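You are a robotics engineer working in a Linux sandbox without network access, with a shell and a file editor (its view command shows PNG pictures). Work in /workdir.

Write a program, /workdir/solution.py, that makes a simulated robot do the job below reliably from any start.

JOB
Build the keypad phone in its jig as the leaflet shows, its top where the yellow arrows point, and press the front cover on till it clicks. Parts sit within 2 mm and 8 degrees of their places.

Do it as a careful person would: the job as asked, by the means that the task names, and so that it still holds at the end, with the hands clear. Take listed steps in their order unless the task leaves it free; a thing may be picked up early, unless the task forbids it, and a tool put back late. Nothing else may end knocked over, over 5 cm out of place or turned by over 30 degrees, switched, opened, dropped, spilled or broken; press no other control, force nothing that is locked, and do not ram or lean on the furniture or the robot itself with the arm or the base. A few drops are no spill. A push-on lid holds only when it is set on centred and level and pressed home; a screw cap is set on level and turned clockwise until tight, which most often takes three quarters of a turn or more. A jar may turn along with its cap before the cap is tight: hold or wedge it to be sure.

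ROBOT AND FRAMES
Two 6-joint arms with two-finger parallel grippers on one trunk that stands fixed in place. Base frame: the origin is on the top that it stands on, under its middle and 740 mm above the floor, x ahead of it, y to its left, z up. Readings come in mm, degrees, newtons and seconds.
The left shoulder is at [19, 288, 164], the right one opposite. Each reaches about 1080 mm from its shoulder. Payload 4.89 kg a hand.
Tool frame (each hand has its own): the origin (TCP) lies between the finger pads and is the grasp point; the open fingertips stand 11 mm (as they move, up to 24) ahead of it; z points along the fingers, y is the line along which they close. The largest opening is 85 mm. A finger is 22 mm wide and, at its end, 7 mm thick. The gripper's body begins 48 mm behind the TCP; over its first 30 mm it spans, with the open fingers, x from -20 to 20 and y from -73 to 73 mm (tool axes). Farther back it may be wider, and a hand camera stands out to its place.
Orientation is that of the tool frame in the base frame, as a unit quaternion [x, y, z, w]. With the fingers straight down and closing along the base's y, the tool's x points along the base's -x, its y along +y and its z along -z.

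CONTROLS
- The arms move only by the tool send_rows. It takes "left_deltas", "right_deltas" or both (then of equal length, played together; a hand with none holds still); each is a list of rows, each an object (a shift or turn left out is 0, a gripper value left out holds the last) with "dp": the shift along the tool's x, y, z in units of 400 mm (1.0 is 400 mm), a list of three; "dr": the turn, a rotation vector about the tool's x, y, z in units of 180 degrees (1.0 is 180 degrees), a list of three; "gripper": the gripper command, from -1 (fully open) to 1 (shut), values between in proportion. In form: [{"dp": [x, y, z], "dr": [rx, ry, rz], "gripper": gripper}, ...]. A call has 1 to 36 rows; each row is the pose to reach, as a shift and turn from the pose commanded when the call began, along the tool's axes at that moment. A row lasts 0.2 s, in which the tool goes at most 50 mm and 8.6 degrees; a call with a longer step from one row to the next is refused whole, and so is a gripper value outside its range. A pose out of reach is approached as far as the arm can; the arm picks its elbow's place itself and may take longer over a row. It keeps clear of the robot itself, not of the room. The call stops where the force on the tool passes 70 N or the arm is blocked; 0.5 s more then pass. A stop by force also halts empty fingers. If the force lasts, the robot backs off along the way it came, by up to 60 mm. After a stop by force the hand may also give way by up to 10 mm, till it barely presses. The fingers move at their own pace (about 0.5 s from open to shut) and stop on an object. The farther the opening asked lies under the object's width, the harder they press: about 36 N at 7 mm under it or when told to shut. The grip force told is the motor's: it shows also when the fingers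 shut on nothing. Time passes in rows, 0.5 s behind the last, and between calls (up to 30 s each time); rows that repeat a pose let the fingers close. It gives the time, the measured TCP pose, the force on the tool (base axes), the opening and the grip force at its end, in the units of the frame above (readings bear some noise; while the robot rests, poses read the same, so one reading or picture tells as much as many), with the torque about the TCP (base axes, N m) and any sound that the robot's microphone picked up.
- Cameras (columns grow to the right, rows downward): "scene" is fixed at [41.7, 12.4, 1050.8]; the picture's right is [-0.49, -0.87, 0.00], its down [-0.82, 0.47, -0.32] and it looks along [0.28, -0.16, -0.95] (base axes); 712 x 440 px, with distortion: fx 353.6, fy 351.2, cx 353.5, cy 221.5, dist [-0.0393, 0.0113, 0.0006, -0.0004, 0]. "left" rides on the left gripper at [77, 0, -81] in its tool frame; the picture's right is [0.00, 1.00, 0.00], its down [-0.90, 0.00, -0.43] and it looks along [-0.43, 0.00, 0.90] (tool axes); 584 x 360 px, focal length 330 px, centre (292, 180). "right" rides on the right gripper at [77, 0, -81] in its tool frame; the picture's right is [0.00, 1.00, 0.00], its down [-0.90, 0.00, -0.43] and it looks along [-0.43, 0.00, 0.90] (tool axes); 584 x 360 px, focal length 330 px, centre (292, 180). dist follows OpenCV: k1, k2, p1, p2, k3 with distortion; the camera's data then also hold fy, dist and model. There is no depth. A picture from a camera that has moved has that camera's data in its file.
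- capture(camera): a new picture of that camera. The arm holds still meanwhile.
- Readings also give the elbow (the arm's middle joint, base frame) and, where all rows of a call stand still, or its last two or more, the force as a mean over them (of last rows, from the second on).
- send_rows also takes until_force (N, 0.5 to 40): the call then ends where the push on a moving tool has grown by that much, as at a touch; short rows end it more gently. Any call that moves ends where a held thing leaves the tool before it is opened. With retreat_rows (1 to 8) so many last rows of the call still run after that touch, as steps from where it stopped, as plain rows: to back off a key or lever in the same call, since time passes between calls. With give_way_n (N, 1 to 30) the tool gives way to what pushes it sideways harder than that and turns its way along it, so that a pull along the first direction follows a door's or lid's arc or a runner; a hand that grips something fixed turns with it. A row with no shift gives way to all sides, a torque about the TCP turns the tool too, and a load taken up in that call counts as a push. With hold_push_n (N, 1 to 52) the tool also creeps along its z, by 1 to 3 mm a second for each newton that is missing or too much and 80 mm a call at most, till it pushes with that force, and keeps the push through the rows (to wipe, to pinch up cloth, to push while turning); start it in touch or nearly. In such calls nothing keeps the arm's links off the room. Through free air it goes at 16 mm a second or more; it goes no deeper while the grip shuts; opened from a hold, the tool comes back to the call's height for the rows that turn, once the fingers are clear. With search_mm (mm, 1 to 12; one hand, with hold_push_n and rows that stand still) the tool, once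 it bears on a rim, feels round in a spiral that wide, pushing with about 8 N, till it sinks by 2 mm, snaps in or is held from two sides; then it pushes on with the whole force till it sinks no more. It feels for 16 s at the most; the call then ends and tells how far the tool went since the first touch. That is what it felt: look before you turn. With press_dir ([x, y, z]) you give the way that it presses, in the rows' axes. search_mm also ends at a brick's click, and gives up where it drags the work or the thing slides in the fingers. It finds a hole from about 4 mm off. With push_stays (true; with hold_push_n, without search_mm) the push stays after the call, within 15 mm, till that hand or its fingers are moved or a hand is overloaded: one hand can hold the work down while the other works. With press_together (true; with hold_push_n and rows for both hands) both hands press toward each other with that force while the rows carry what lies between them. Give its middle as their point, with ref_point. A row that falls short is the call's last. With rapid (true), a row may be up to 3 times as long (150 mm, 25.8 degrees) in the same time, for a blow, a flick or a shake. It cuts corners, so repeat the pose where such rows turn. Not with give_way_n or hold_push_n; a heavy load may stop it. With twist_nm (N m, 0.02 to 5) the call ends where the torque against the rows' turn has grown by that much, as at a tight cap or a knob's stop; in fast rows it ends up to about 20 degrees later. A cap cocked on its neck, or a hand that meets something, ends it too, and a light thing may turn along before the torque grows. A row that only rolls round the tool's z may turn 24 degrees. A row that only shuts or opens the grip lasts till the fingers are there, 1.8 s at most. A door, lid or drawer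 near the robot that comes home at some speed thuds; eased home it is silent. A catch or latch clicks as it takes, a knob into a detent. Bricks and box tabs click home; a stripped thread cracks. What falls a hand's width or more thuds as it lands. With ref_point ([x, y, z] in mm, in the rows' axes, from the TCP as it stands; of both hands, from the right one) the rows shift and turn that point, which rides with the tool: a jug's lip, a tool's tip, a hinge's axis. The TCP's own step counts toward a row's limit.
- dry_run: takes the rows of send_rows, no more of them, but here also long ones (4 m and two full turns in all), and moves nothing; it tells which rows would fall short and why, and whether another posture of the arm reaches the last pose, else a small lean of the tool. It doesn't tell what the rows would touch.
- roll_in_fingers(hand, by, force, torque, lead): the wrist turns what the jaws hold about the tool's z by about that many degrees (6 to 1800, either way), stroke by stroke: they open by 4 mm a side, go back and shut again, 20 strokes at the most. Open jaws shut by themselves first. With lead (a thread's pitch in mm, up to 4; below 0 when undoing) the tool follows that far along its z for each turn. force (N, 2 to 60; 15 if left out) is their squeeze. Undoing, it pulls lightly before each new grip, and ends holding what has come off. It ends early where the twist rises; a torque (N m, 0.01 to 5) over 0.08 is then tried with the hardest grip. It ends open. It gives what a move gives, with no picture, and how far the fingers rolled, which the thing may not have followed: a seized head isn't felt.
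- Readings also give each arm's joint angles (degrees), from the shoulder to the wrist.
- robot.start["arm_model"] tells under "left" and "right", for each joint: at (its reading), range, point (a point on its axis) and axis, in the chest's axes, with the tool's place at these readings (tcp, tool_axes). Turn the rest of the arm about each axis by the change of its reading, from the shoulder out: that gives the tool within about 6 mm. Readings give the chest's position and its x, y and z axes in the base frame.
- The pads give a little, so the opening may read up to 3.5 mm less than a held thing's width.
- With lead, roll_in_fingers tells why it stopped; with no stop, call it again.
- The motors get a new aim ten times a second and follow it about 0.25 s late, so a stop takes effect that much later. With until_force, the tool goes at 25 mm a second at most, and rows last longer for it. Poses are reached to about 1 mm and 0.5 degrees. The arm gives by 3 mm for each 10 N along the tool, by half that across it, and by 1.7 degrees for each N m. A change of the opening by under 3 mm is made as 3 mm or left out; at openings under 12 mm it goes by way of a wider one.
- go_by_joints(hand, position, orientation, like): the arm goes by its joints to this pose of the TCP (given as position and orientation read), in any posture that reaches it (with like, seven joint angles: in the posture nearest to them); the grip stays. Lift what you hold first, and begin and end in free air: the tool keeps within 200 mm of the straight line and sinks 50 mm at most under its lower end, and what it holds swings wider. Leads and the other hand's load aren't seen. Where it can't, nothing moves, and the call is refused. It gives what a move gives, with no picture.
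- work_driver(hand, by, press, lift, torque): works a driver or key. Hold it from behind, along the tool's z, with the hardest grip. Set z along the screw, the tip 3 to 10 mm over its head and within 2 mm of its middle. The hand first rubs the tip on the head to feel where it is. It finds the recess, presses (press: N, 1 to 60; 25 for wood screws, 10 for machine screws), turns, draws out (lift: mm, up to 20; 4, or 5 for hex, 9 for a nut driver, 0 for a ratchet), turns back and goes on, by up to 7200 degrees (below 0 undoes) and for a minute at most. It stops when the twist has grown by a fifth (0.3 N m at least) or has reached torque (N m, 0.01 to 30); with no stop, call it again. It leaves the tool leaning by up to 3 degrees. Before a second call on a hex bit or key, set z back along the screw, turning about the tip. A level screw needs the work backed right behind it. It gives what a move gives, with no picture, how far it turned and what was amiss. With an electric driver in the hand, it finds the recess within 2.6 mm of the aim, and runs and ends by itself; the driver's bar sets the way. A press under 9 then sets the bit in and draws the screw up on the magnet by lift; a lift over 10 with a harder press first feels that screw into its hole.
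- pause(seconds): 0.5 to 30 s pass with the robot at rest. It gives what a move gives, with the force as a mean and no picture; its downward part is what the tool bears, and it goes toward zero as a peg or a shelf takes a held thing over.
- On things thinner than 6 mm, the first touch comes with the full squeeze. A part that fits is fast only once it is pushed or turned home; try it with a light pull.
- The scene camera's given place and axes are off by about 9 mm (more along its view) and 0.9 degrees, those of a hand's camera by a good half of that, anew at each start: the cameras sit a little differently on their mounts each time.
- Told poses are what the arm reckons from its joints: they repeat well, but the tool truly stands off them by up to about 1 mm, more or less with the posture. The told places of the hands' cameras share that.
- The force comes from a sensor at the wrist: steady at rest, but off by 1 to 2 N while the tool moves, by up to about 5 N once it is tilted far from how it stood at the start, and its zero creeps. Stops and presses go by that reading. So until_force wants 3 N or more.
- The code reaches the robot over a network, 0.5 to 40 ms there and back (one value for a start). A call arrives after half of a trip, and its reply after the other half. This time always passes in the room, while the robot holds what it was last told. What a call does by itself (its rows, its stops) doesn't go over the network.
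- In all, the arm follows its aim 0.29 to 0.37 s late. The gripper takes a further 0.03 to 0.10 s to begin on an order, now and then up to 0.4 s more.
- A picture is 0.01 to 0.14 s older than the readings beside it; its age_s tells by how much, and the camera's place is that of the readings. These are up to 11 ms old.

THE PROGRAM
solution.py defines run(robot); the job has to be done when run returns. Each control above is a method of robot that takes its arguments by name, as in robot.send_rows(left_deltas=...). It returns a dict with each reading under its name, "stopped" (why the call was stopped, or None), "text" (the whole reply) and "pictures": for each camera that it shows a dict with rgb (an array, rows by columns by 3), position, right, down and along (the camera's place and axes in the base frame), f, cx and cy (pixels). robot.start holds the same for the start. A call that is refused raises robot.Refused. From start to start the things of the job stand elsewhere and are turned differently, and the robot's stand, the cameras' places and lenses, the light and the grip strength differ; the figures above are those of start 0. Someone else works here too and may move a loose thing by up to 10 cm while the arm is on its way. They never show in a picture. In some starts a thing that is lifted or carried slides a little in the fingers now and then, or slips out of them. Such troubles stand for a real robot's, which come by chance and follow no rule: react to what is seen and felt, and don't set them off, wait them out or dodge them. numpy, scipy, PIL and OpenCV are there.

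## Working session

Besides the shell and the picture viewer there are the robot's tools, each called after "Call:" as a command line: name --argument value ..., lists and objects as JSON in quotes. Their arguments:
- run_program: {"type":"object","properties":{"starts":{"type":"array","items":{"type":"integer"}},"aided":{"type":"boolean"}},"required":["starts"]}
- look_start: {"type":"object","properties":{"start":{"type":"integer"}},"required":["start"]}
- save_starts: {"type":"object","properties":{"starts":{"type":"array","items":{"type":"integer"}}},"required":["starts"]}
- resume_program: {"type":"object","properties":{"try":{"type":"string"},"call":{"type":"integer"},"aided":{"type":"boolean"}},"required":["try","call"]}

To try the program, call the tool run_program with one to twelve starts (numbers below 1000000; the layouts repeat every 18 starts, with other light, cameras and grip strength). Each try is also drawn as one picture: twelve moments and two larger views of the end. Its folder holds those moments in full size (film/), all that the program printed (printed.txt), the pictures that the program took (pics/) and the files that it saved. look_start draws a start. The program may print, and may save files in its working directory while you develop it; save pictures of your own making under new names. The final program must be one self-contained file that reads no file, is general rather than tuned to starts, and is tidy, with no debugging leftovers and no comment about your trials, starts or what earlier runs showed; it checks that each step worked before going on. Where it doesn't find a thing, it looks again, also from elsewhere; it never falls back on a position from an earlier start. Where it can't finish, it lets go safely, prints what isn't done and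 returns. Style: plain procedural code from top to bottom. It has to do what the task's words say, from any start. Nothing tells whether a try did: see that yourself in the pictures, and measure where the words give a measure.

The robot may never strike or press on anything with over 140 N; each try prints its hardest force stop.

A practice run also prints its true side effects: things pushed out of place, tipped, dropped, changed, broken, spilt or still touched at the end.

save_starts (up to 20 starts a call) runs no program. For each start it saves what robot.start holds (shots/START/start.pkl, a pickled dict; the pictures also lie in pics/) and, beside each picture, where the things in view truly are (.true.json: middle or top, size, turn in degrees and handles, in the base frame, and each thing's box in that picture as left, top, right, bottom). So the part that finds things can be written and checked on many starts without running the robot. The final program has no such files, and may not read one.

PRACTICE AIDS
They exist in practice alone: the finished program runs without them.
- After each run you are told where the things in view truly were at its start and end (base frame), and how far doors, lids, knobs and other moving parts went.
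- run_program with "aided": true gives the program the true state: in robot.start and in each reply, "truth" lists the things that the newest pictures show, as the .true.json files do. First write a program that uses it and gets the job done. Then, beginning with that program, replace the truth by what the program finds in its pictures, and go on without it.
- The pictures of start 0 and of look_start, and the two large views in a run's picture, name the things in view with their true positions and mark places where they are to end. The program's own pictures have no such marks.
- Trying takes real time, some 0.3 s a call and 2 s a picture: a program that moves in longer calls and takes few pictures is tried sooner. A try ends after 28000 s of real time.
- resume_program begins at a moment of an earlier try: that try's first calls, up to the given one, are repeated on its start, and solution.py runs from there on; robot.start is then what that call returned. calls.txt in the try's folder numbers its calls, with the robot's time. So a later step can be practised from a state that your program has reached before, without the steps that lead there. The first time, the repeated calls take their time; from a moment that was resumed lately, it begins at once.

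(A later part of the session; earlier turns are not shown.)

```bash
cd /workdir && cat src/c_see.py src/d_move.py
```

```text
# ---------------------------------------------------------------- seeing

# A hand's pose is its tool frame turned upright: z back along the fingers, x away from the camera.
UPRIGHT_TOOL = np.diag([-1.0, 1.0, -1.0, 1.0])
TOLD_MOUNT = UPRIGHT_TOOL @ nudge(frame(76.9, 0.1, -81.4, 90), [0, 0, 0, -25.45, 0, 0])
FLAT, LEVEL, FREE = [9, 9, 0, 0, 0, 9], [9, 9, 9, 0, 0, 9], [9, 9, 9, 3, 3, 9]
mounts = {}


def tip_length(opening):
    """How far the fingertips stand ahead of the TCP; they swing on an arc."""
    return np.sqrt(57.0 ** 2 - (opening / 2 - 5.5) ** 2) - 32.6


def make_view(hand, picture, position, opening):
    """A white-balanced picture with the hand's pose and a mask of the pixels that the fingers leave free."""
    pose = frame(*position)
    axes = np.array([picture["right"], picture["down"], picture["along"]]).T
    pose[:3, :3] = Rotation.from_matrix(axes @ TOLD_MOUNT[:3, :3].T).as_matrix()
    rgb = np.asarray(picture["rgb"], np.float32)
    logs = log_colour(cv2.resize(rgb, None, fx=0.2, fy=0.2, interpolation=cv2.INTER_AREA)).reshape(-1, 3)
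    hues = logs - logs.mean(1, keepdims=True)
    cast = np.median(hues[np.argsort(np.linalg.norm(hues, axis=1))[:len(hues) // 3]], axis=0)
    view = {"hand": hand, "pose": pose, "rgb": (rgb + 15) * np.exp(-cast) - 14, "f": picture["f"],
            "centre": np.array([picture["cx"], picture["cy"]]) - 0.5}
    free = np.ones(rgb.shape[:2], np.uint8)
    tip, gap = tip_length(opening), opening / 2
    section = [(gap, -tip), (gap + 7, -tip), (gap + 15, 20 - tip), (gap + 15, 50 - tip), (gap, 50 - tip)]
    for side in (-1, 1):
        finger = [(x, side * y, z) for x in (-11, 11) for y, z in section]
        pixels = project(view, transform(pose, finger))
        cv2.fillConvexPoly(free, cv2.convexHull(np.round(pixels).astype(np.int32)), 0)
    view["free"] = cv2.erode(free, np.ones((5, 5), np.uint8), borderValue=0)
    return view


def camera_of(view):
    return view["pose"] @ mounts.get(view["hand"], TOLD_MOUNT)


def project(view, points):
    camera = camera_of(view)
    local = (points - camera[:3, 3]) @ camera[:3, :3]
    return local[..., :2] / np.maximum(local[..., 2:], 1.0) * view["f"] + view["centre"]


def sample(image, pixels, mode=cv2.INTER_LINEAR):
    return cv2.remap(image, np.asarray(pixels, np.float32), None, mode)


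def footprint(view, z):
    """Where the picture's corners lie on the level z."""
    camera = camera_of(view)
    corners = np.array([[1, 1], [1, -1], [-1, -1], [-1, 1]]) * view["centre"] / view["f"]
    rays = np.c_[corners, np.ones(4)] @ camera[:3, :3].T
    return (camera[:3, 3] + rays * (z - camera[2, 3]) / np.minimum(rays[:, 2:], -0.4))[:, :2]


def likeness(logs, spot, gain=-0.1, leeway=0.6):
    """How well log colours match a model's spot: strict about hue, lenient about saturation and brightness."""
    difference = logs - spot["colour"]
    brightness = difference @ np.full(3, 1 / 3, np.float32)
    tint = spot["colour"] - spot["colour"].mean()
    saturation = np.linalg.norm(tint) + 1e-6
    paler = (difference @ (tint / saturation)) ** 2
    hue = np.einsum("...k,...k", difference, difference) - 3 * brightness ** 2 - paler
    match = np.exp(-0.5 * (hue / (0.1 + 0.06 * saturation) ** 2 + paler / (0.1 + 0.4 * saturation) ** 2
                           + ((brightness - gain) / leeway) ** 2))
    return 1 - match if spot["window"] else match


def search(view, model, foot, centre=None, radius=0.0, yaws=None, count=1):
    """The best level poses of a model in a view, found on a plan of the view at the model's height."""
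    z, extent = foot + model["level"], np.linalg.norm(model["size"]) / 2
    cell = float(np.clip(extent / 35, 0.6, 1.5))
    corners = footprint(view, z)
    low, high = corners.min(0), corners.max(0)
    if centre is not None:
        low, high = np.maximum(low, centre[:2] - radius), np.minimum(high, centre[:2] + radius)
    if (high - low).min() < 2 * cell:
        return []
    if yaws is None:
        yaws = np.linspace(0, 360, max(24, round(2.2 * extent / cell)), endpoint=False)
    pad = int(extent / cell) + 2
    nx, ny = ((high - low) / cell).astype(int)
    xs, ys = (low[i] + cell * np.arange(-pad, n + pad) for i, n in enumerate((nx, ny)))
    pixels = project(view, np.dstack([*np.meshgrid(xs, ys), np.full((len(ys), len(xs)), z)]))
    blur = 0.35 * cell * view["f"] / (camera_of(view)[2, 3] - z)
    logs = log_colour(sample(cv2.GaussianBlur(view["rgb"], (0, 0), blur), pixels))
    box = np.ones((3, 3), np.uint8)
    hidden = cv2.erode(sample(view["free"], pixels, cv2.INTER_NEAREST), box) == 0
    gx, gy = (cv2.Sobel(logs, cv2.CV_32F, d, 1 - d, scale=0.25) for d in (1, 0))
    xx, xy, yy = (np.einsum("ijk,ijk->ij", a, b) for a, b in ((gx, gx), (gx, gy), (gy, gy)))

    answers = {}
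    for kind in range(model["kinds"].max() + 1):
        contrast = model["contrast"][model["kinds"] == kind][0]
        size = np.linalg.norm(contrast)
        power = np.maximum(xx + yy, max(0.3 * size, 0.12) ** 2)
        if size:
            ax, ay = (g @ (contrast / size) / np.sqrt(power) for g in (gx, gy))
        for way in range(16):
            c, s = float(np.cos(way * np.pi / 8)), float(np.sin(way * np.pi / 8))
            answer = np.maximum(c * ax + s * ay, 0) if size else (c * c * xx + 2 * c * s * xy + s * s * yy) / power
            answers[kind, way] = cv2.dilate(np.where(hidden, np.float32(0.3), answer * answer), box)
    colours = [np.where(hidden, 0.3, likeness(logs, spot)).astype(np.float32) for spot in model["spots"]]

    best, best_yaw = np.zeros((ny, nx), np.float32), np.zeros((ny, nx), np.float32)
    for yaw in yaws:
        turn = frame(yaw=yaw)
        ways = np.round((np.degrees(np.arctan2(*model["normals"][:, 1::-1].T)) + yaw) / 22.5).astype(int) % 16
        terms = [(answers[kind, way], 0.5 * weight) for kind, way, weight in zip(model["kinds"], ways, model["weights"])]
        for image, spot in zip(colours, model["spots"]):
            terms += [(image, 0.5 / len(colours) / len(spot["places"]))] * len(spot["places"])
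        places = np.vstack([model["points"]] + [spot["places"] for spot in model["spots"]])
        score = np.zeros((ny, nx), np.float32)
        for (image, weight), (i, j) in zip(terms, np.round(transform(turn, places)[:, :2] / cell).astype(int) + pad):
            cv2.scaleAdd(image[j:j + ny, i:i + nx], weight, score, dst=score)
        best_yaw[score > best] = yaw
        best = np.maximum(best, score)

    poses = []
    for _ in range(count):
        j, i = np.unravel_index(best.argmax(), best.shape)
        if best[j, i] > 0.4:
            poses.append(frame(low[0] + i * cell, low[1] + j * cell, foot, best_yaw[j, i]))
        cv2.circle(best, (int(i), int(j)), int(model["size"].min() / cell), 0, -1)
    return poses


def in_sight(view, model, pose, points):
    """Which of the model's points are in the picture and hidden by neither the fingers nor its solid."""
    seen = sample(view["free"], project(view, transform(pose, points))[None], cv2.INTER_NEAREST)[0] > 0
    if model["solid"]:
        length, width, height = model["solid"]
        bounds = np.array([[-length / 2, -width / 2, 0], [length / 2, width / 2, height]])
        eye = transform(np.linalg.inv(pose), camera_of(view)[:3, 3])
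        crossings = (bounds[:, None] - points) / (eye - points + 1e-9)
        seen &= np.maximum(crossings.min(0).max(1), 0) >= crossings.max(0).min(1)
    return seen


def find_edges(view, model, pose, reach):
    """Looks for each of the model's edges within reach (pixels) across its expected place."""
    points, normals = transform(pose, model["points"]), model["normals"] @ pose[:3, :3].T
    size = np.linalg.norm(model["contrast"], axis=1)
    to_eye = camera_of(view)[:3, 3] - points
    wall_shows = (normals * to_eye).sum(1) > 0.06 * to_eye[:, 2]
    seen = in_sight(view, model, pose, model["points"]) & ~(wall_shows & (size == 0))
    pixels = project(view, points)
    along = project(view, points + 0.2 * np.cross(pose[:3, 2], normals)) - pixels
    along /= np.linalg.norm(along, axis=1, keepdims=True) + 1e-9
    across = along[:, ::-1] * [-1, 1]
    offsets = np.arange(-reach - 1.5, reach + 1.6, 0.5)
    lines = pixels[:, None] + across[:, None] * offsets[:, None]
    profile = sum(sample(view["rgb"], lines + k * along[:, None], cv2.INTER_CUBIC) for k in (-0.7, 0, 0.7)).clip(0) / 3
    rise = profile[:, 4:] - profile[:, :-4]
    jump = log_colour(profile[:, 4:]) - log_colour(profile[:, :-4])
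    strength = np.linalg.norm(jump, axis=2)
    expected = model["contrast"] / np.maximum(size, 1e-6)[:, None]
    agreement = np.where(size[:, None] > 0, (jump * expected[:, None]).sum(2) / (strength + 1e-6), 1.0)
    slope = np.linalg.norm(rise, axis=2) * (agreement > 0.5)
    offsets = offsets[2:-2]
    left, middle, right = slope[:, :-2], slope[:, 1:-1], slope[:, 2:]
    peaks = (middle >= left) & (middle > right) & (strength[:, 1:-1] > np.maximum(0.15 * size, 0.07)[:, None])
    merit = peaks * np.sqrt(middle) * np.exp(-(offsets[1:-1] / (reach + 0.5)) ** 2)
    rows, best = np.arange(len(points)), merit.argmax(1)
    left, middle, right = left[rows, best], middle[rows, best], right[rows, best]
    offset = offsets[best + 1] + 0.25 * (left - right) / np.minimum(left - 2 * middle + right, -1e-6)
    found = seen & (merit[rows, best] > 0)
    return {"seen": seen, "found": found, "offset": offset, "points": model["points"][found],
            "pixels": (pixels + across * offset[:, None])[found], "across": across[found]}


def edge_misfit(views, edges, pose):
    return np.concatenate([((project(view, transform(pose, e["points"])) - e["pixels"]) * e["across"]).sum(1)
                           for view, e in zip(views, edges)])


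def refine(views, model, pose, freedom=FLAT, reaches=(4, 2.5, 1.5)):
    """Fits the pose to the edges in the views; freedom is the leeway along and about its axes."""
    freedom = np.array(freedom, float)
    for reach in reaches:
        edges = [find_edges(view, model, pose, reach) for view in views]
        solution = least_squares(lambda x: np.r_[edge_misfit(views, edges, nudge(pose, x * freedom)), x],
                                 np.zeros(6), loss="cauchy", f_scale=reach / 3, max_nfev=12, xtol=1e-3, ftol=1e-3)
        pose = nudge(pose, solution.x * freedom)
    return pose


def quality(view, model, pose, darkest=-0.5):
    """From 0 to 1: how well the view bears out the model's edges and colours at this pose."""
    edges = find_edges(view, model, pose, 1.5)
    weights = model["weights"] * edges["seen"]
    hits = edges["found"] * np.exp(-(edges["offset"] / 1.3) ** 4)
    seen = []
    for spot in model["spots"]:
        places = spot["places"][in_sight(view, model, pose, spot["places"])]
        if len(places):
            seen.append((spot, log_colour(sample(view["rgb"], project(view, transform(pose, places))[None]))))
    gains = [np.median(logs - spot["colour"]) for spot, logs in seen if not spot["window"]]
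    if len(gains) < 2:
        return 0.0
    gain = np.clip(np.mean(gains), darkest, 0.3)
    matches = [likeness(logs, spot, gain, 0.4).mean() for spot, logs in seen]
    return float(weights @ hits / max(weights.sum(), 0.4) * np.sqrt(np.mean(matches) * min(matches) ** 0.5))


def sightings(view, model, foot, centre=None, radius=0.0, yaws=None, count=2):
    """The places in a view that look like the model, as (quality, pose), the best first."""
    hits = []
    for pose in search(view, model, foot, centre, radius, yaws, count):
        poses = [refine([view], model, pose @ frame(yaw=turn)) for turn in ((0, 180) if yaws is None else (0,))]
        hits.append(max(((quality(view, model, pose), pose) for pose in poses), key=lambda hit: hit[0]))
    return sorted(hits, key=lambda hit: -hit[0])


# ---------------------------------------------------------------- moving

SIDE = {"left": 1, "right": -1}
readings = {}


class Trouble(Exception):
    """A step of the job could not be done."""


def hand_pose(hand):
    pose = frame(*readings[hand + "_position"])
    pose[:3, :3] = Rotation.from_quat(readings[hand + "_orientation"]).as_matrix()
    return pose @ UPRIGHT_TOOL


def arm_base(hand):
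    return np.array(readings["arm_model"][hand]["point"][0][:2]) + np.array(readings["chest position"][:2])


def wrist_angle(hand, pose):
    """The arm's heading at this pose, and the hand's yaw measured from it."""
    out = pose[:2, 3] - arm_base(hand)
    heading = np.degrees(np.arctan2(out[1], out[0]) + SIDE[hand] * np.arcsin(133 / max(np.linalg.norm(out), 150)))
    return heading, wrap(yaw_of(pose) - heading)


def line(hand, start, goal, pace=45.0):
    """Poses one row apart from start to goal, turning the way round that the wrist allows."""
    turn = sum(wrist_angle(hand, goal)) - sum(wrist_angle(hand, start))
    rest = step_between(frame(yaw=turn) @ start, goal) * [0, 0, 0, 1, 1, 1]
    shift = goal[:3, 3] - start[:3, 3]
    count = int(max(np.linalg.norm(shift) / pace, (abs(turn) + np.linalg.norm(rest)) / 8)) + 1
    poses = []
    for t in np.arange(1, count + 1) / count:
        poses.append(nudge(frame(yaw=turn * t) @ start, rest * t))
        poses[-1][:3, 3] = start[:3, 3] + shift * t
    return poses


def rows_for(hand, poses, opening=None):
    start = hand_pose(hand)
    steps = np.array([step_between(start, pose) for pose in poses]) * [-1, 1, -1, -1, 1, -1]
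    for before, step in zip(steps, steps[1:]):
        if np.linalg.norm(step[3:] - before[3:]) > 180:
            step[3:] *= 1 - 360 / np.linalg.norm(step[3:])
    grip = {} if opening is None else {"gripper": float(np.clip(1 - opening / 42.5, -1, 1))}
    return [{"dp": (step[:3] / 400).tolist(), "dr": (step[3:] / 180).tolist(), **grip} for step in steps]


def move(robot, hand, *goals, pace=45.0, opening=None, hold=0, **options):
    """Moves through the goals in straight lines. Returns False if the move was stopped."""
    poses = [hand_pose(hand)]
    for goal in goals:
        poses += line(hand, poses[-1], goal, pace)
    poses = poses[1:] + [poses[-1]] * hold
    while poses:
        turns = np.cumsum(np.abs(wrap(np.diff([yaw_of(pose) for pose in [hand_pose(hand)] + poses]))))
        count = min(int((turns < 170).sum()), 36)
        readings.update(robot.send_rows(**{hand + "_deltas": rows_for(hand, poses[:count], opening)}, **options))
        poses = poses[count:]
        if readings["stopped"] or (poses and np.linalg.norm(poses[0][:3, 3] - hand_pose(hand)[:3, 3]) > 49):
            return False
    return True


def reachable(robot, hand, *goals):
    """Whether the arm can go through the goals without meeting its limits or the robot itself."""
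    poses = [hand_pose(hand)]
    for goal in goals:
        poses += line(hand, poses[-1], goal)[::-6][::-1]
    return not any("short" in key for key in robot.dry_run(**{hand + "_deltas": rows_for(hand, poses[1:])}))


def raised(hand, swing=0.0):
    """The arm's pose high over its base, swung toward the other arm by so many degrees."""
    return frame(*arm_base(hand), 680, -SIDE[hand] * swing) @ frame(305, -SIDE[hand] * 133)


def at_height(pose, z):
    return shifted(pose, z=z - pose[2, 3])


def take_view(robot, hand):
    picture = robot.capture(camera=hand)["pictures"][hand]
    return make_view(hand, picture, readings[hand + "_position"], readings[hand + "_opening"])
```

```bash
cd /workdir && cat src/e_setup.py src/f_find.py
```

```text
# ---------------------------------------------------------------- getting ready

HAND_CORNERS = (11, 50, -11), (-11, 50, -11), (20, 73, 48), (-20, 73, 48), (-100, 25, 70)
jig_poses = {}
working = {"hand": None}


def use_hand(robot, hand):
    """Brings this hand over the work and swings the other arm out of its way, high over the table."""
    other = "left" if hand == "right" else "right"
    if working["hand"] == hand:
        return
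    arc = np.arange(0, 76, 15)
    if working["hand"] is None:
        done = all(move(robot, arm, at_height(hand_pose(arm), 430), raised(arm)) for arm in SIDE)
    else:
        done = (move(robot, other, at_height(hand_pose(other), 130), over_middle(other), raised(other))
                and move(robot, hand, *[raised(hand, swing) for swing in arc[::-1]]))
    if not (done and move(robot, other, *[raised(other, swing) for swing in arc])
            and move(robot, hand, over_middle(hand), opening=85)):
        raise Trouble("the arms could not change places")
    working["hand"] = hand


def over_middle(hand):
    return frame(300, SIDE[hand] * 60, 330)


def near_leaflet(pose):
    """Whether the open hand at this pose reaches into the space behind the jig, where the leaflet leans."""
    corners = transform(pose, [(x, side * y, z) for side in (-1, 1) for x, y, z in HAND_CORNERS])
    return any((corners[:, 0] - 0.45 * corners[:, 2] > jig[0, 3] + 110).any() for jig in jig_poses.values())


def look_from(robot, hand, pose):
    """A view from this pose, or None if the arm can't get there."""
    way = at_height(hand_pose(hand), max(hand_pose(hand)[2, 3], 65)), pose
    if not near_leaflet(pose) and reachable(robot, hand, *way) and move(robot, hand, *way, opening=85, hold=2):
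        return take_view(robot, hand)
    return None


def find_jig(robot, hand):
    for x, y in ((200, -60), (320, -60), (250, 120), (250, -220)):
        view = look_from(robot, hand, frame(x, y, 240))
        for score, pose in sightings(view, JIG, 0) if view else []:
            if score > 0.4:
                return pose
    raise Trouble("the jig was not found")


def calibrate(robot, hand, jig):
    """Finds how the camera sits on the hand, and the jig's pose, from views of the jig and a touch on its block."""
    views, edges = [], []
    for turn in (0, 90, 180):
        for ahead, aside, z in ((20, -25, 140), (35, 20, 75), (-35, -15, 75)):
            view = look_from(robot, hand, jig @ frame(yaw=-SIDE[hand] * turn) @ frame(ahead, aside, z))
            hits = sightings(view, JIG, 0, jig[:3, 3], 35, yaw_of(jig) + np.arange(-3, 4, 1.5), 1) if view else []
            if hits:
                views.append(view)
                edges.append(find_edges(view, JIG, refine([view], JIG, hits[0][1], FREE), 1.5))
    if len(views) < 5:
        raise Trouble("the jig could not be seen from enough sides")

    def apply(x):
        mounts[hand] = shifted(nudge(TOLD_MOUNT, [0, 0, 0, *x[2:5]]), x[0], x[1])
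        return nudge(jig, x[5:] * [1, 1, 1, 0.1, 0.1, 1])

    x = np.zeros(11)
    for reach in (2.5, 1.5, 1.5):
        x = least_squares(lambda x: np.r_[edge_misfit(views, edges, apply(x)), 0.03 * x], x, loss="soft_l1", f_scale=0.3).x
        edges = [find_edges(view, JIG, apply(x), reach) for view in views]
    jig = apply(x)
    if np.median([quality(view, JIG, jig) for view in views]) < 0.4:
        raise Trouble("the views of the jig do not agree")

    opening = 30
    expected = frame(*jig[:2, 3], jig[2, 3] + BLOCK_TOP + tip_length(opening), yaw_of(jig))
    move(robot, hand, at_height(expected, 80), shifted(expected, z=14), opening=opening, hold=1)
    if move(robot, hand, shifted(expected, z=-14), pace=1.0, until_force=4):
        raise Trouble("the jig's block was not felt")
    error = hand_pose(hand)[2, 3] - expected[2, 3]
    mounts[hand] = shifted(mounts[hand], z=error)
    jig_poses[hand] = frame(*jig[:2, 3], jig[2, 3] + error, yaw_of(jig))
    move(robot, hand, at_height(expected, 80))


def survey(robot, hand, side):
    """Overlapping views of the table on one side (1: left, -1: right) of the jig."""
    jig = jig_poses[hand]
    spots = ((25, 130), (-105, 130), (-95, 230), (30, 230), (30, 330), (-70, 320))
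    views = [look_from(robot, hand, frame(jig[0, 3] + x, jig[1, 3] + side * y, 105, side * 90)) for x, y in spots]
    return [view for view in views if view]


# ---------------------------------------------------------------- finding parts

surveys = {"left": [], "right": []}
placed = {"jig": np.eye(4)}
PEDESTAL = 13.0


def seat_of(hand, name):
    return jig_poses[hand] @ placed[PARTS[name]["rests_on"]] @ PARTS[name]["seat"]


def turned_like(name, pose, yaw):
    """Of the poses that look the same as this one, the one nearest to the yaw."""
    return pose @ frame(yaw=yaw + wrap(yaw_of(pose) - yaw, PARTS[name]["alike"]) - yaw_of(pose))


def is_large(name):
    return MODELS[name]["size"].max() > 100


def examine(robot, hand, name, guess):
    """The part's pose from two close views around the guess, or None if it isn't there."""
    model, part = MODELS[name], PARTS[name]
    views, poses = [], []
    stands = [(turn, back, aside) for turn in (0, 180, 90, 270) for back in (0, 50) for aside in (35, -35)]
    for turn, back, aside in stands:
        middle = frame(*guess[:2, 3], max(guess[2, 3] + part["height"] + 45, 68), yaw_of(guess) + part["grip_yaw"] + turn)
        stand = middle @ frame(-back, aside)
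        if views and np.linalg.norm((stand @ mounts[hand] - camera_of(views[0]))[:2, 3]) < 45:
            continue
        view = look_from(robot, hand, stand)
        if view is None:
            continue
        hits = sightings(view, model, guess[2, 3], guess[:3, 3], 25)
        if not hits or hits[0][0] < 0.3:
            return None
        views.append(view)
        poses.append(hits[0][1])
        if len(views) == 2:
            break
    else:
        return None

    # The two sight lines to the part meet at its true height.
    centre = np.r_[np.average(model["points"], axis=0, weights=model["weights"])]
    points = [transform(pose, centre) for pose in poses]
    rays = [point - camera_of(view)[:3, 3] for point, view in zip(points, views)]
    rays = [ray / ray[2] for ray in rays]
    rise = (points[1] - points[0]) @ (rays[0] - rays[1]) / np.sum((rays[0] - rays[1]) ** 2)
    pose = refine(views, model, shifted(poses[0], *rays[0] * rise), FREE if is_large(name) else LEVEL, (6, 4, 2.5, 1.5))
    if np.mean([quality(view, model, pose) for view in views]) < 0.5 or not -2 < pose[2, 3] < 40:
        return None
    if tilt_of(pose) < 1.2:
        pose = frame(*pose[:3, 3], yaw_of(pose))
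    return turned_like(name, pose, yaw_of(guess))


def guesses(name, hands):
    """Places in the surveys that may be the part, as (hand, pose), the most likely first."""
    hits = []
    for hand in hands:
        for view in surveys[hand]:
            for score, pose in sightings(view, MODELS[name], 5 if name == "front cover" else PEDESTAL):
                if pose[0, 3] > jig_poses[hand][0, 3] + 130:
                    continue
                if score > 0.8:
                    yield hand, pose
                elif score > 0.35:
                    hits.append((score, hand, pose))
    for _, hand, pose in sorted(hits, key=lambda hit: -hit[0]):
        yield hand, pose


def find(robot, name):
    """The part's pose as the working hand sees it. Surveys anew if the old surveys don't lead to it."""
    for afresh in range(3):
        hands = sorted(SIDE, key=lambda hand: hand != working["hand"])
        if afresh:
            hands = hands[afresh - 1:afresh]
            use_hand(robot, hands[0])
            surveys[hands[0]] = survey(robot, hands[0], -SIDE[hands[0]])
        tried = []
        for hand, guess in guesses(name, hands):
            if len(tried) < 4 and all(np.linalg.norm(guess[:2, 3] - place) > 12 for place in tried):
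                tried.append(guess[:2, 3])
                use_hand(robot, hand)
                pose = examine(robot, hand, name, turned_like(name, guess, working["kit_yaw"]))
                if pose is not None:
                    return pose
    raise Trouble(f"the {name} was not found")
```

```bash
cd /workdir && cat src/g_handle.py src/h_job.py; cat dev/mk.sh dev/dbg.py dev/aid.py dev/res.sh
```

```text
# ---------------------------------------------------------------- handling parts

def grip_on(name, yaw, lean=0):
    """The hand's pose in the part's frame for a grip, and the part's width between the jaws.

    A leaning hand takes the part with the lower corners of its pads.
    """
    part = PARTS[name]
    width = MODELS[name]["size"][0 if yaw % 180 else 1]
    at, depth = part["grip_at"], part["depth"]
    if lean or (yaw - part["grip_yaw"]) % 180:
        at, depth = (0, 0), max(min(part["height"] - 1, 4.5), depth)
    corner = nudge(frame(*at, part["height"] - depth, yaw), [0, 0, 0, 0, lean, 0])
    return corner @ frame(-11 * np.sign(lean), 0, tip_length(width - 1)), width


def choose_grip(robot, hand, name, pose):
    """The first grip that the arm can reach, and whether the part can be seated with it."""
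    yaw = PARTS[name]["grip_yaw"]
    for lean in (0, 15, -15, 30, 45):
        for turn in (0, 180, 90, 270):
            grip, width = grip_on(name, yaw + turn, lean)
            goal = pose @ grip
            if width < 70 and reachable(robot, hand, at_height(hand_pose(hand), 80), at_height(goal, 80), goal):
                return grip, width, lean == 0 and turn % 180 == 0
    raise Trouble(f"the {name} is out of reach")


def untilted(hand, goal):
    """The goal, but with the slight tilt that the hand has now: correcting that would shift the fingers."""
    pose = frame(yaw=wrap(yaw_of(goal) - yaw_of(hand_pose(hand)))) @ hand_pose(hand)
    pose[:3, 3] = goal[:3, 3]
    return pose


def off_side(hand, goal, amount, height):
    """A pose over the goal and a little to one side, round the arm's base."""
    out = goal[:2, 3] - arm_base(hand)
    aside = np.array([-out[1], out[0]]) / np.linalg.norm(out) * amount
    return shifted(goal, *aside, height) @ frame(yaw=-0.5 * amount)


def lower(robot, hand, goal, clear):
    """Lines the hand up at the height clear over the goal, always from off_side so that the joints' play
    stays taken up, then comes straight down. Returns how far over the goal the hand ended."""
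    for _ in range(5):
        way = off_side(hand, goal, 1.5, clear + 4), shifted(goal, z=clear)
        if not move(robot, hand, *[untilted(hand, pose) for pose in way], hold=2, until_force=5):
            return hand_pose(hand)[2, 3] - goal[2, 3]
        if np.linalg.norm((hand_pose(hand) - goal)[:2, 3]) < 0.3:
            break
    move(robot, hand, at_height(hand_pose(hand), goal[2, 3]), pace=3, hold=2, until_force=5)
    return hand_pose(hand)[2, 3] - goal[2, 3]


def set_jaws(robot, hand, opening):
    rows = rows_for(hand, [hand_pose(hand)] * 3, opening)
    readings.update(robot.send_rows(**{hand + "_deltas": rows}))
    return readings[hand + "_opening"]


def rise(robot, hand, z, **options):
    return move(robot, hand, at_height(hand_pose(hand), max(z, hand_pose(hand)[2, 3])), **options)


def let_go(robot, hand):
    """Opens the jaws just enough, so as to touch nothing beside the part, and lifts the hand."""
    set_jaws(robot, hand, readings[hand + "_opening"] + 3.3)
    rise(robot, hand, hand_pose(hand)[2, 3] + 14, pace=5)


def pick(robot, hand, name, pose, grip, width):
    """Takes hold of the part. Returns its pose in the hand's frame, or None if it wasn't caught."""
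    model = MODELS[name]
    above = off_side(hand, pose @ grip, 2.4, 14)
    rise(robot, hand, 65)
    if not move(robot, hand, at_height(above, max(65, above[2, 3])), above, opening=width + 9, hold=2):
        return None
    view = take_view(robot, hand)
    over_pedestal = pose[2, 3] - jig_poses[hand][2, 3] - PEDESTAL
    if 0 < over_pedestal < 1.5:
        pose = shifted(pose, z=-over_pedestal)
    pose = refine([view], model, pose)
    if quality(view, model, pose) < 0.35:
        return None
    if lower(robot, hand, pose @ grip, 5) > 1.2 or abs(set_jaws(robot, hand, width - 5) - width) > 2 or readings["stopped"]:
        let_go(robot, hand)
        return None
    # The pads square and centre the part; only its place along them is as it was seen.
    offset = step_between(pose @ grip, hand_pose(hand))
    return np.linalg.inv(nudge(grip, offset * [1, 0, 1, 0, 1, 0]))


def check_hold(robot, hand, name, held):
    """The part's pose in the hand's frame as a new view shows it, or None if it has slid or is gone."""
    view = take_view(robot, hand)
    expected = view["pose"] @ held
    pose = refine([view], MODELS[name], expected)
    slide = step_between(expected, pose)
    if quality(view, MODELS[name], pose, -1.3) < 0.1 or np.linalg.norm(slide[:2]) > 1.0:
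        return None
    along = (np.linalg.inv(view["pose"]) @ pose - held)[0, 3]
    return frame(along) @ held


def carry(robot, hand, held, target, clearance):
    """Brings the held part over the target, its foot at the height clearance. Returns False if it was lost."""
    above = off_side(hand, target @ np.linalg.inv(held), 2.4, clearance - target[2, 3])
    return rise(robot, hand, above[2, 3], pace=12) and move(robot, hand, above, pace=25, hold=2)


# ---------------------------------------------------------------- the job

def in_place(robot, hand, name):
    """Looks at the seat. Returns whether the part sits in it, and its pose if it is near."""
    seat = seat_of(hand, name)
    pose = examine(robot, hand, name, seat)
    if pose is None:
        return False, None
    error = step_between(seat, pose)
    return np.linalg.norm(error[:2]) < 1.4 and abs(error[2]) < 1.5 and abs(error[5]) < 5.5 and tilt_of(pose) < 1.2, pose


def fit_part(robot, name):
    """Finds the part and sets it into its seat; whatever goes wrong on the way, it starts again from a look."""
    pose = None
    for attempt in range(4):
        if pose is None:
            pose = find(robot, name)
        hand = working["hand"]
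        if attempt == 0 and PARTS[name]["alike"] == 360:
            working["kit_yaw"] = yaw_of(pose)
        if attempt == 0 and (name == "rear shell" or is_large(name)):
            working["spare_place", name] = frame(*pose[:3, 3], yaw_of(pose))
        grip, width, direct = choose_grip(robot, hand, name, pose)
        held = pick(robot, hand, name, pose, grip, width)
        if held is None:
            pose = examine(robot, hand, name, pose)
            continue
        seat = seat_of(hand, name)
        spare = working["spare_place", name if is_large(name) else "rear shell"]
        spare = frame(*spare[:3, 3], yaw_of(pose))
        clearance = seat[2, 3] + 14
        if direct and carry(robot, hand, held, seat, clearance):
            checked = check_hold(robot, hand, name, held)
            if checked is not None:
                lower(robot, hand, shifted(seat @ np.linalg.inv(checked), z=-0.2), 5)
                let_go(robot, hand)
                done, pose = in_place(robot, hand, name)
                if done:
                    pose = frame(*pose[:2, 3], seat[2, 3], yaw_of(pose))
                    placed[name] = np.linalg.inv(jig_poses[hand]) @ pose
                    return
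                continue
        pose = None
        if readings[hand + "_opening"] > width - 3.5 and carry(robot, hand, held, spare, clearance):
            lower(robot, hand, shifted(spare @ np.linalg.inv(held), z=-3), 6)
            let_go(robot, hand)
            pose = examine(robot, hand, name, spare)
    raise Trouble(f"the {name} could not be seated")


def press_cover(robot):
    """Presses on the cover's two long sides, beside the keys, until it clicks."""
    hand, opening = working["hand"], 39
    touch = jig_poses[hand] @ placed["front cover"] @ frame(0, 0, PARTS["front cover"]["height"] + tip_length(opening))
    move(robot, hand, at_height(touch, 80), shifted(touch, z=6), opening=opening, hold=2)
    move(robot, hand, untilted(hand, shifted(touch, z=-3)), pace=1, until_force=4)
    for force in (30, 50):
        move(robot, hand, hand_pose(hand), hold=14, hold_push_n=force)
        if "click" in readings["text"]:
            rise(robot, hand, 80)
            return
    raise Trouble("the front cover did not click")


def run(robot):
    readings.update(robot.start)
    working.update(hand=None, kit_yaw=0.0)
    try:
        jig = None
        for hand in SIDE:
            use_hand(robot, hand)
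            calibrate(robot, hand, find_jig(robot, hand) if jig is None else jig)
            jig = jig_poses[hand]
            surveys[hand] = survey(robot, hand, -SIDE[hand])
        for name in PARTS:
            fit_part(robot, name)
        press_cover(robot)
        print("The phone is built and its cover has clicked home.")
    except (Trouble, robot.Refused) as trouble:
        print(f"Not finished: {trouble}. Still to be fitted: {[name for name in PARTS if name not in placed]}")
    if working["hand"]:
        rise(robot, working["hand"], 150, opening=85)
#!/bin/bash
# mk.sh [footer.py]: build solution.py from src (+ practice footer)
cd /workdir; cat src/[a-y]_*.py $@ > solution.py; python3 -c "import ast;ast.parse(open('solution.py').read())" && wc -l solution.py


# ======== practice footer
import pickle
np.set_printoptions(precision=2,suppress=True,linewidth=200)
_LOG=open('log.txt','w'); _print=print
def print(*a,**k):
    _print(*a,file=_LOG,flush=True)
    if str(a[0]).startswith(('Not fin','The phone','TROUBLE','SUMMARY')): _print(*a)
_N=[0]; _TAG=['']; _CALLS=[0]; _TRUTH={}; _SEEN={}
TN={'rear shell':'rear shell','battery':'flat battery','loudspeaker':'round loudspeaker','camera':'square camera','torch':'torch lamp','headphone socket':'headphone socket','charging socket':'charging socket','motor':'vibration motor','main board':'main board','display':'display','earpiece':'earpiece','call key strip':'call key strip','keypad':'number keypad','front cover':'front cover'}
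def _ps(T):
    if isinstance(T,np.ndarray) and T.shape==(4,4): return '<%.2f %.2f %.2f | %.1f t%.1f>'%(*T[:3,3],yaw_of(T),tilt_of(T))
    if isinstance(T,(tuple,list)): return '('+', '.join(_ps(t) for t in T)+')'
    if isinstance(T,float): return '%.2f'%T
    return str(T)
def _tr(name):
    t=_TRUTH.get(TN.get(name))
    return '' if not t else f" TRUE {t['centre']} {wrap(t['yaw']+90):.0f} t{t['tilt']} z{t['foot_top_z']}"
class _Proxy:
    def __init__(s,r): s.r=r; s.start=r.start; s.Refused=r.Refused
    def __getattr__(s,k):
        def f(**kw):
            _CALLS[0]+=1
            r=getattr(s.r,k)(**kw)
            if k=='capture':
                hand=kw['camera']; _TRUTH.clear(); _TRUTH.update({t['name']:t for t in r.get('truth') or []}); _SEEN.update(_TRUTH)
                pickle.dump({'pic':r['pictures'][hand],'hand':hand,'r':{k:v for k,v in readings.items() if k not in('pictures','arm_model','text','truth')},'truth':r.get('truth'),'mount':mounts.get(hand)},open(f'v{_N[0]:03d}_{_TAG[0]}.pkl','wb')); _N[0]+=1
            elif k!='dry_run':
                _SEEN.update({t['name']:t for t in r.get('truth') or []})
                extra={a:b for a,b in r.items() if a not in('text','pictures','truth','time') and b and not a.startswith(('stopped in','stops so')) and not a.startswith(('left_','right_','chest')) and 'allow a turn' not in a}
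                if extra: print(f'      ! call {_CALLS[0]}',{a:str(b)[:75] for a,b in extra.items()},_ps([np.array(r[h+'_position']) for h in SIDE if h+'_deltas' in kw]),[r[h+'_force'] for h in SIDE if h+'_deltas' in kw])
            return r
        return f
def _wrap(fn,show):
    f=globals()[fn]
    def g(*a,**k):
        old=_TAG[0]; name=next((x for x in a if isinstance(x,str) and x in PARTS),None)
        if fn not in('lower','carry'): _TAG[0]=fn+('-'+name.replace(' ','_') if name else '')
        n0=_N[0]; r=f(*a,**k); _TAG[0]=old
        print(f'[{_CALLS[0]} v{n0}] {fn}',show(a,r),_tr(name) if name and _N[0]>n0 else '')
        return r
    globals()[fn]=g
_wrap('calibrate',lambda a,r:(a[1],_ps(jig_poses[a[1]]),mounts[a[1]][:3,3]-TOLD_MOUNT[:3,3]))
_wrap('survey',lambda a,r:(a[1],len(r)))
_wrap('examine',lambda a,r:f'{a[2]} guess {_ps(a[3])} -> {_ps(r)}')
_wrap('choose_grip',lambda a,r:_ps(r))
_wrap('pick',lambda a,r:f"{_ps(r)} opening {readings[a[1]+'_opening']} f {readings[a[1]+'_grasp_force']}")
_wrap('lower',lambda a,r:f"err {hand_pose(a[1])[:3,3]-a[2][:3,3]} yaw {wrap(yaw_of(hand_pose(a[1]))-yaw_of(a[2])):.2f} F {readings[a[1]+'_force']}")
_wrap('check_hold',lambda a,r:f"{_ps(r)} opening {readings[a[1]+'_opening']} part at {_ps(hand_pose(a[1])@a[3])}")
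_refine=refine
def refine(views,model,pose,*a,**k):
    r=_refine(views,model,pose,*a,**k)
    if _TAG[0].startswith(('check_hold','pick')):
        d=(np.linalg.inv(views[0]['pose'])@r-np.linalg.inv(views[0]['pose'])@pose)[:3,3]
        print('      refine: hand-frame shift',d[:2],'yaw %.1f'%step_between(pose,r)[5],'q %.2f'%quality(views[0],model,r,-1.3))
    return r
_wrap('in_place',lambda a,r:f"{a[2]} {r[0]} err {None if r[1] is None else step_between(seat_of(a[1],a[2]),r[1])}")
_wrap('fit_part',lambda a,r:f'=========== {a[1]} done')
_wrap('press_cover',lambda a,r:'')
_fit=fit_part
def fit_part(robot,name):
    if not _SAVED: pickle.dump(surveys,open('surveys.pkl','wb')); _SAVED.append(1)
    pickle.dump((mounts,jig_poses,placed,working,_CALLS[0],name),open('state_'+name.replace(' ','_')+'.pkl','wb'))
    print(f'[{_CALLS[0]}] ----------- {name}')
    _fit(robot,name)
_SAVED=[]
_run=run
def run(robot): _run(_Proxy(robot))

def _true(name):
    t=_SEEN.get(TN[name])
    if not t: return None
    return frame(*t['centre'][:2],t['foot_top_z'][0]-0.2,t['yaw']+90),t['tilt']
_ex=examine
def examine(robot,hand,name,guess):
    p=_ex(robot,hand,name,guess); t=_true(name)
    if t is None or np.linalg.norm((t[0]-guess)[:2,3])>30: return None
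    t=turned_like(name,t[0],yaw_of(guess))
    if p is not None and np.linalg.norm((p-t)[:3,3])<1.3 and abs(wrap(yaw_of(p)-yaw_of(t)))<4: return p
    print('      AID used',name); return t
_q=quality
def quality(view,model,pose,*a):
    return 1.0 if _TAG[0].startswith('pick') else _q(view,model,pose,*a)
_rf=refine
def refine(views,model,pose,*a,**k):
    r=_rf(views,model,pose,*a,**k)
    return pose if _TAG[0].startswith('pick-charg') else r
_ch=check_hold
def check_hold(robot,hand,name,held):
    r=_ch(robot,hand,name,held)
    return held if r is None or MODELS[name]['size'].min()<12 else r
_ip=in_place
def in_place(robot,hand,name):
    ok,p=_ip(robot,hand,name); t=_true(name); e=step_between(seat_of(hand,name),turned_like(name,t[0],0))
    print('      TRUE err',name,e,t[1])
    return p is not None and t[1]<2 and np.linalg.norm(e[:2])<2.2,p
_find=find
def find(robot,name):
    t=_true(name)
    if t is not None and _TRIED.get(name):
        p=examine(robot,working['hand'],name,t[0])
        if p is not None: return p
    _TRIED[name]=1
    return _find(robot,name)
_TRIED={}
#!/bin/bash
# res.sh RUN part [last part]: build a practice program that resumes before that part; prints the call number
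cd /workdir
cat > dev/_res.py <<E

def run(robot):
    robot=_Proxy(robot); readings.update(robot.start)
    m,j,p,w,n,first=pickle.load(open('/workdir/runs/$1/state_$2.pkl','rb'))
    mounts.update(m); jig_poses.update(j); placed.update(p); working.update(w); _CALLS[0]=n
    surveys.update(pickle.load(open('/workdir/runs/$1/surveys.pkl','rb')))
    names=list(PARTS); last='$3'.replace('_',' ')
    try:
        for name in names[names.index(first):names.index(last)+1 if last else None]: fit_part(robot,name)
        if not last: press_cover(robot)
    except Trouble as e: print('TROUBLE',e)
    rise(robot,working['hand'],150,opening=85)
E
dev/mk.sh dev/dbg.py dev/_res.py
python3 -c "import pickle;print('call',pickle.load(open('/workdir/runs/$1/state_$2.pkl','rb'))[4])"
```

```bash
cd /workdir && cat dev/tl.py dev/xl.py dev/t10.py dev/t7.py dev/t8.py dev/t9.py; ls runs/021_start3 | head -30; ls runs/021_start3 | wc -l
```

```text
# offline helpers
import sys,glob,pickle,time,types
import numpy as np, cv2
np.set_printoptions(precision=2,suppress=True,linewidth=170)
src=''.join(open(f).read() for f in sorted(glob.glob('/workdir/src/[a-y]_*.py')))
M=types.ModuleType('M'); exec(compile(src,'sol','exec'),M.__dict__)
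def oldview(f,hand):
    d=pickle.load(open(f,'rb')); r=d['r']
    return M.make_view(hand,d['pic'],r[hand+'_position'],r[hand+'_opening'])
def draw(view,items,sc=2,boxes=(),crop=None):
    im=cv2.resize(np.clip(view['rgb'],0,255).astype(np.uint8)[:,:,::-1],None,fx=sc,fy=sc,interpolation=cv2.INTER_CUBIC).copy()
    cs,_=cv2.findContours(cv2.resize(view['free'],None,fx=sc,fy=sc,interpolation=cv2.INTER_NEAREST),cv2.RETR_LIST,cv2.CHAIN_APPROX_NONE)
    cv2.drawContours(im,cs,-1,(255,0,255),1)
    for model,pose in items:
        e=M.find_edges(view,model,pose,1.5)
        px=(M.project(view,M.transform(pose,model['points']))+.5)*sc-.5
        for p,s,f,o in zip(px,e['seen'],e['found'],e['offset']):
            if s and abs(p).max()<1e4: cv2.circle(im,tuple(np.round(p).astype(int).tolist()),1,(0,255,0) if f and abs(o)<1 else (0,0,255),-1)
    if crop is not None:
        c=((M.project(view,crop[0])+.5)*sc).astype(int); w=crop[1]
        im=cv2.getRectSubPix(im,(w,w),(float(c[0]),float(c[1])))
    return im[::-1,::-1].copy()
def grid(ims,cols):
    ims=list(ims)
    while len(ims)%cols: ims.append(ims[0]*0)
    return np.vstack([np.hstack(ims[i:i+cols]) for i in range(0,len(ims),cols)])
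def ps(T): return np.r_[T[:3,3],M.yaw_of(T),M.tilt_of(T)]
TN={'rear shell':'rear shell','battery':'flat battery','loudspeaker':'round loudspeaker','camera':'square camera','torch':'torch lamp','headphone socket':'headphone socket','charging socket':'charging socket','motor':'vibration motor','main board':'main board','display':'display','earpiece':'earpiece','call key strip':'call key strip','keypad':'number keypad','front cover':'front cover'}
def loadview(f,mount=None):
    d=pickle.load(open(f,'rb')); h=d['hand']; r=d['r']
    if mount is not None: M.mounts[h]=mount
    elif d['mount'] is not None: M.mounts[h]=d['mount']
    else: M.mounts.pop(h,None)
    v=M.make_view(h,d['pic'],r[h+'_position'],r[h+'_opening']); v['truth']=d['truth']; v['r']=r
    return v
def truths(run):
    T={}
    for f in sorted(glob.glob(run+'/v*.pkl')):
        for t in pickle.load(open(f,'rb'))['truth'] or []: T.setdefault(t['name'],t)
    return T

def rep(h,t,name='rear shell'):
    tr={t['name']:t for t in readings.get('truth') or []}.get(TN.get(name,name))
    print(t,hand_pose(h)[:3,3],'tilt %.2f'%tilt_of(hand_pose(h)),'open',readings[h+'_opening'],'grip',readings[h+'_grasp_force'],'F',readings[h+'_force'],(readings['stopped'] or '')[:60],tr and (tr['centre'],wrap(tr['yaw']+90),tr['tilt'],tr['foot_top_z']))
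def probe(robot,h,T,opening,tag,up=5,down=6):
    """T: pose of tip point"""
    P=T@frame(0,0,tip_length(opening))
    move(robot,h,at_height(hand_pose(h),max(hand_pose(h)[2,3],P[2,3]+up+6)),shifted(P,z=up+6),opening=opening,hold=2)
    move(robot,h,shifted(P,z=up),hold=2)
    move(robot,h,shifted(P,z=up-1),hold=2)
    ok=move(robot,h,untilted(h,shifted(P,z=-down)),pace=0.7,until_force=3.5)
    o=readings[h+'_opening']
    print(tag,'STOP' if not ok else 'free','local',(np.linalg.inv(jig_poses[h])@hand_pose(h))[:3,3],'tipz %.2f'%(hand_pose(h)[2,3]-tip_length(o)-jig_poses[h][2,3]),'open',o,'F',readings[h+'_force'],'tilt',step_between(P,hand_pose(h))[3:])
    rise(robot,h,P[2,3]+up+6)
from tl import *
import sys
name=sys.argv[2].replace('_',' ')
ims=[]
for f in sys.argv[3:]:
    f=glob.glob(f+'*.pkl')[0]
    v=loadview(f); t={t['name']:t for t in v['truth']}[TN[name]]
    g=M.frame(*t['centre'][:2],t['foot_top_z'][0]-.2,t['yaw']+90)
    p=M.refine([v],M.MODELS[name],g); print(f[-40:],ps(p)-ps(g),'q %.2f'%M.quality(v,M.MODELS[name],p))
    ims.append(draw(v,[(M.MODELS[name],p)],7,crop=(M.transform(g,[0,0,3]),400)))
cv2.imwrite('/workdir/pics/'+sys.argv[1],grid(ims,min(5,len(ims))))
from tl import *
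import sys
fs=sys.argv[2:]
ims=[]
for f in fs:
    f=glob.glob(f+'*.pkl')[0]
    v=loadview(f); ims.append(draw(v,[],2))
cv2.imwrite('/workdir/pics/'+sys.argv[1],grid(ims,2 if len(ims)>1 else 1))
from tl import *
def rect_view(v,pose,z,x0,x1,y0,y1,sc):
    xs=np.arange(x1,x0,-1/sc); ys=np.arange(y1,y0,-1/sc)
    Y,X=np.meshgrid(ys,xs)
    P=np.dstack([X,Y,np.full(X.shape,z)])
    px=M.project(v,P@pose[:3,:3].T+pose[:3,3])
    im=np.clip(M.sample(v['rgb'],px,cv2.INTER_CUBIC)*1.5,0,255).astype(np.uint8)[:,:,::-1].copy()
    f=lambda x,y:(int(round((y1-y)*sc)),int(round((x1-x)*sc)))
    return im,f
if __name__=='__main__':
    ims=[]
    for f in ('v034_check','v035','v036'):
        v=loadview(glob.glob('../runs/015_start0/'+f+'*')[0])
        g=M.frame(319.34,-99.01,35.02,-1.3) if 'check' in f else M.frame(321.25,-99.83,21.68,0.2)
        pose=M.refine([v],M.MODELS['rear shell'],g)
        im,fn=rect_view(v,pose,3.4,-66,66,-29,29,11)
        for n,p in M.PARTS.items():
            if p['rests_on']=='rear shell' and not M.is_large(n):
                s=M.MODELS[n]['size']/2; c=p['seat'][:2,3]
                cv2.rectangle(im,fn(*(c+s)),fn(*(c-s)),(0,0,255),1)
        ims.append(im)
    cv2.imwrite('../pics/g1.png',np.hstack(ims))
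from tl import *
import sys
ims=[]
for f in sys.argv[2:]:
    f=glob.glob(f+'*.pkl')[0]
    v=loadview(f); ims.append(draw(v,[],4,crop=(M.transform(v['pose'],[0,0,-22]),560)))
cv2.imwrite('/workdir/pics/'+sys.argv[1],grid(ims,min(4,len(ims))))
calls.txt
film
film.png
log.txt
pics
printed.txt
solution.py
state_battery.pkl
state_call_key_strip.pkl
state_camera.pkl
state_charging_socket.pkl
state_display.pkl
state_earpiece.pkl
state_front_cover.pkl
state_headphone_socket.pkl
state_keypad.pkl
state_loudspeaker.pkl
state_main_board.pkl
state_motor.pkl
state_rear_shell.pkl
state_torch.pkl
surveys.pkl
v000_.pkl
v001_calibrate.pkl
v002_calibrate.pkl
v003_calibrate.pkl
v004_calibrate.pkl
v005_calibrate.pkl
v006_calibrate.pkl
v007_calibrate.pkl
141
```

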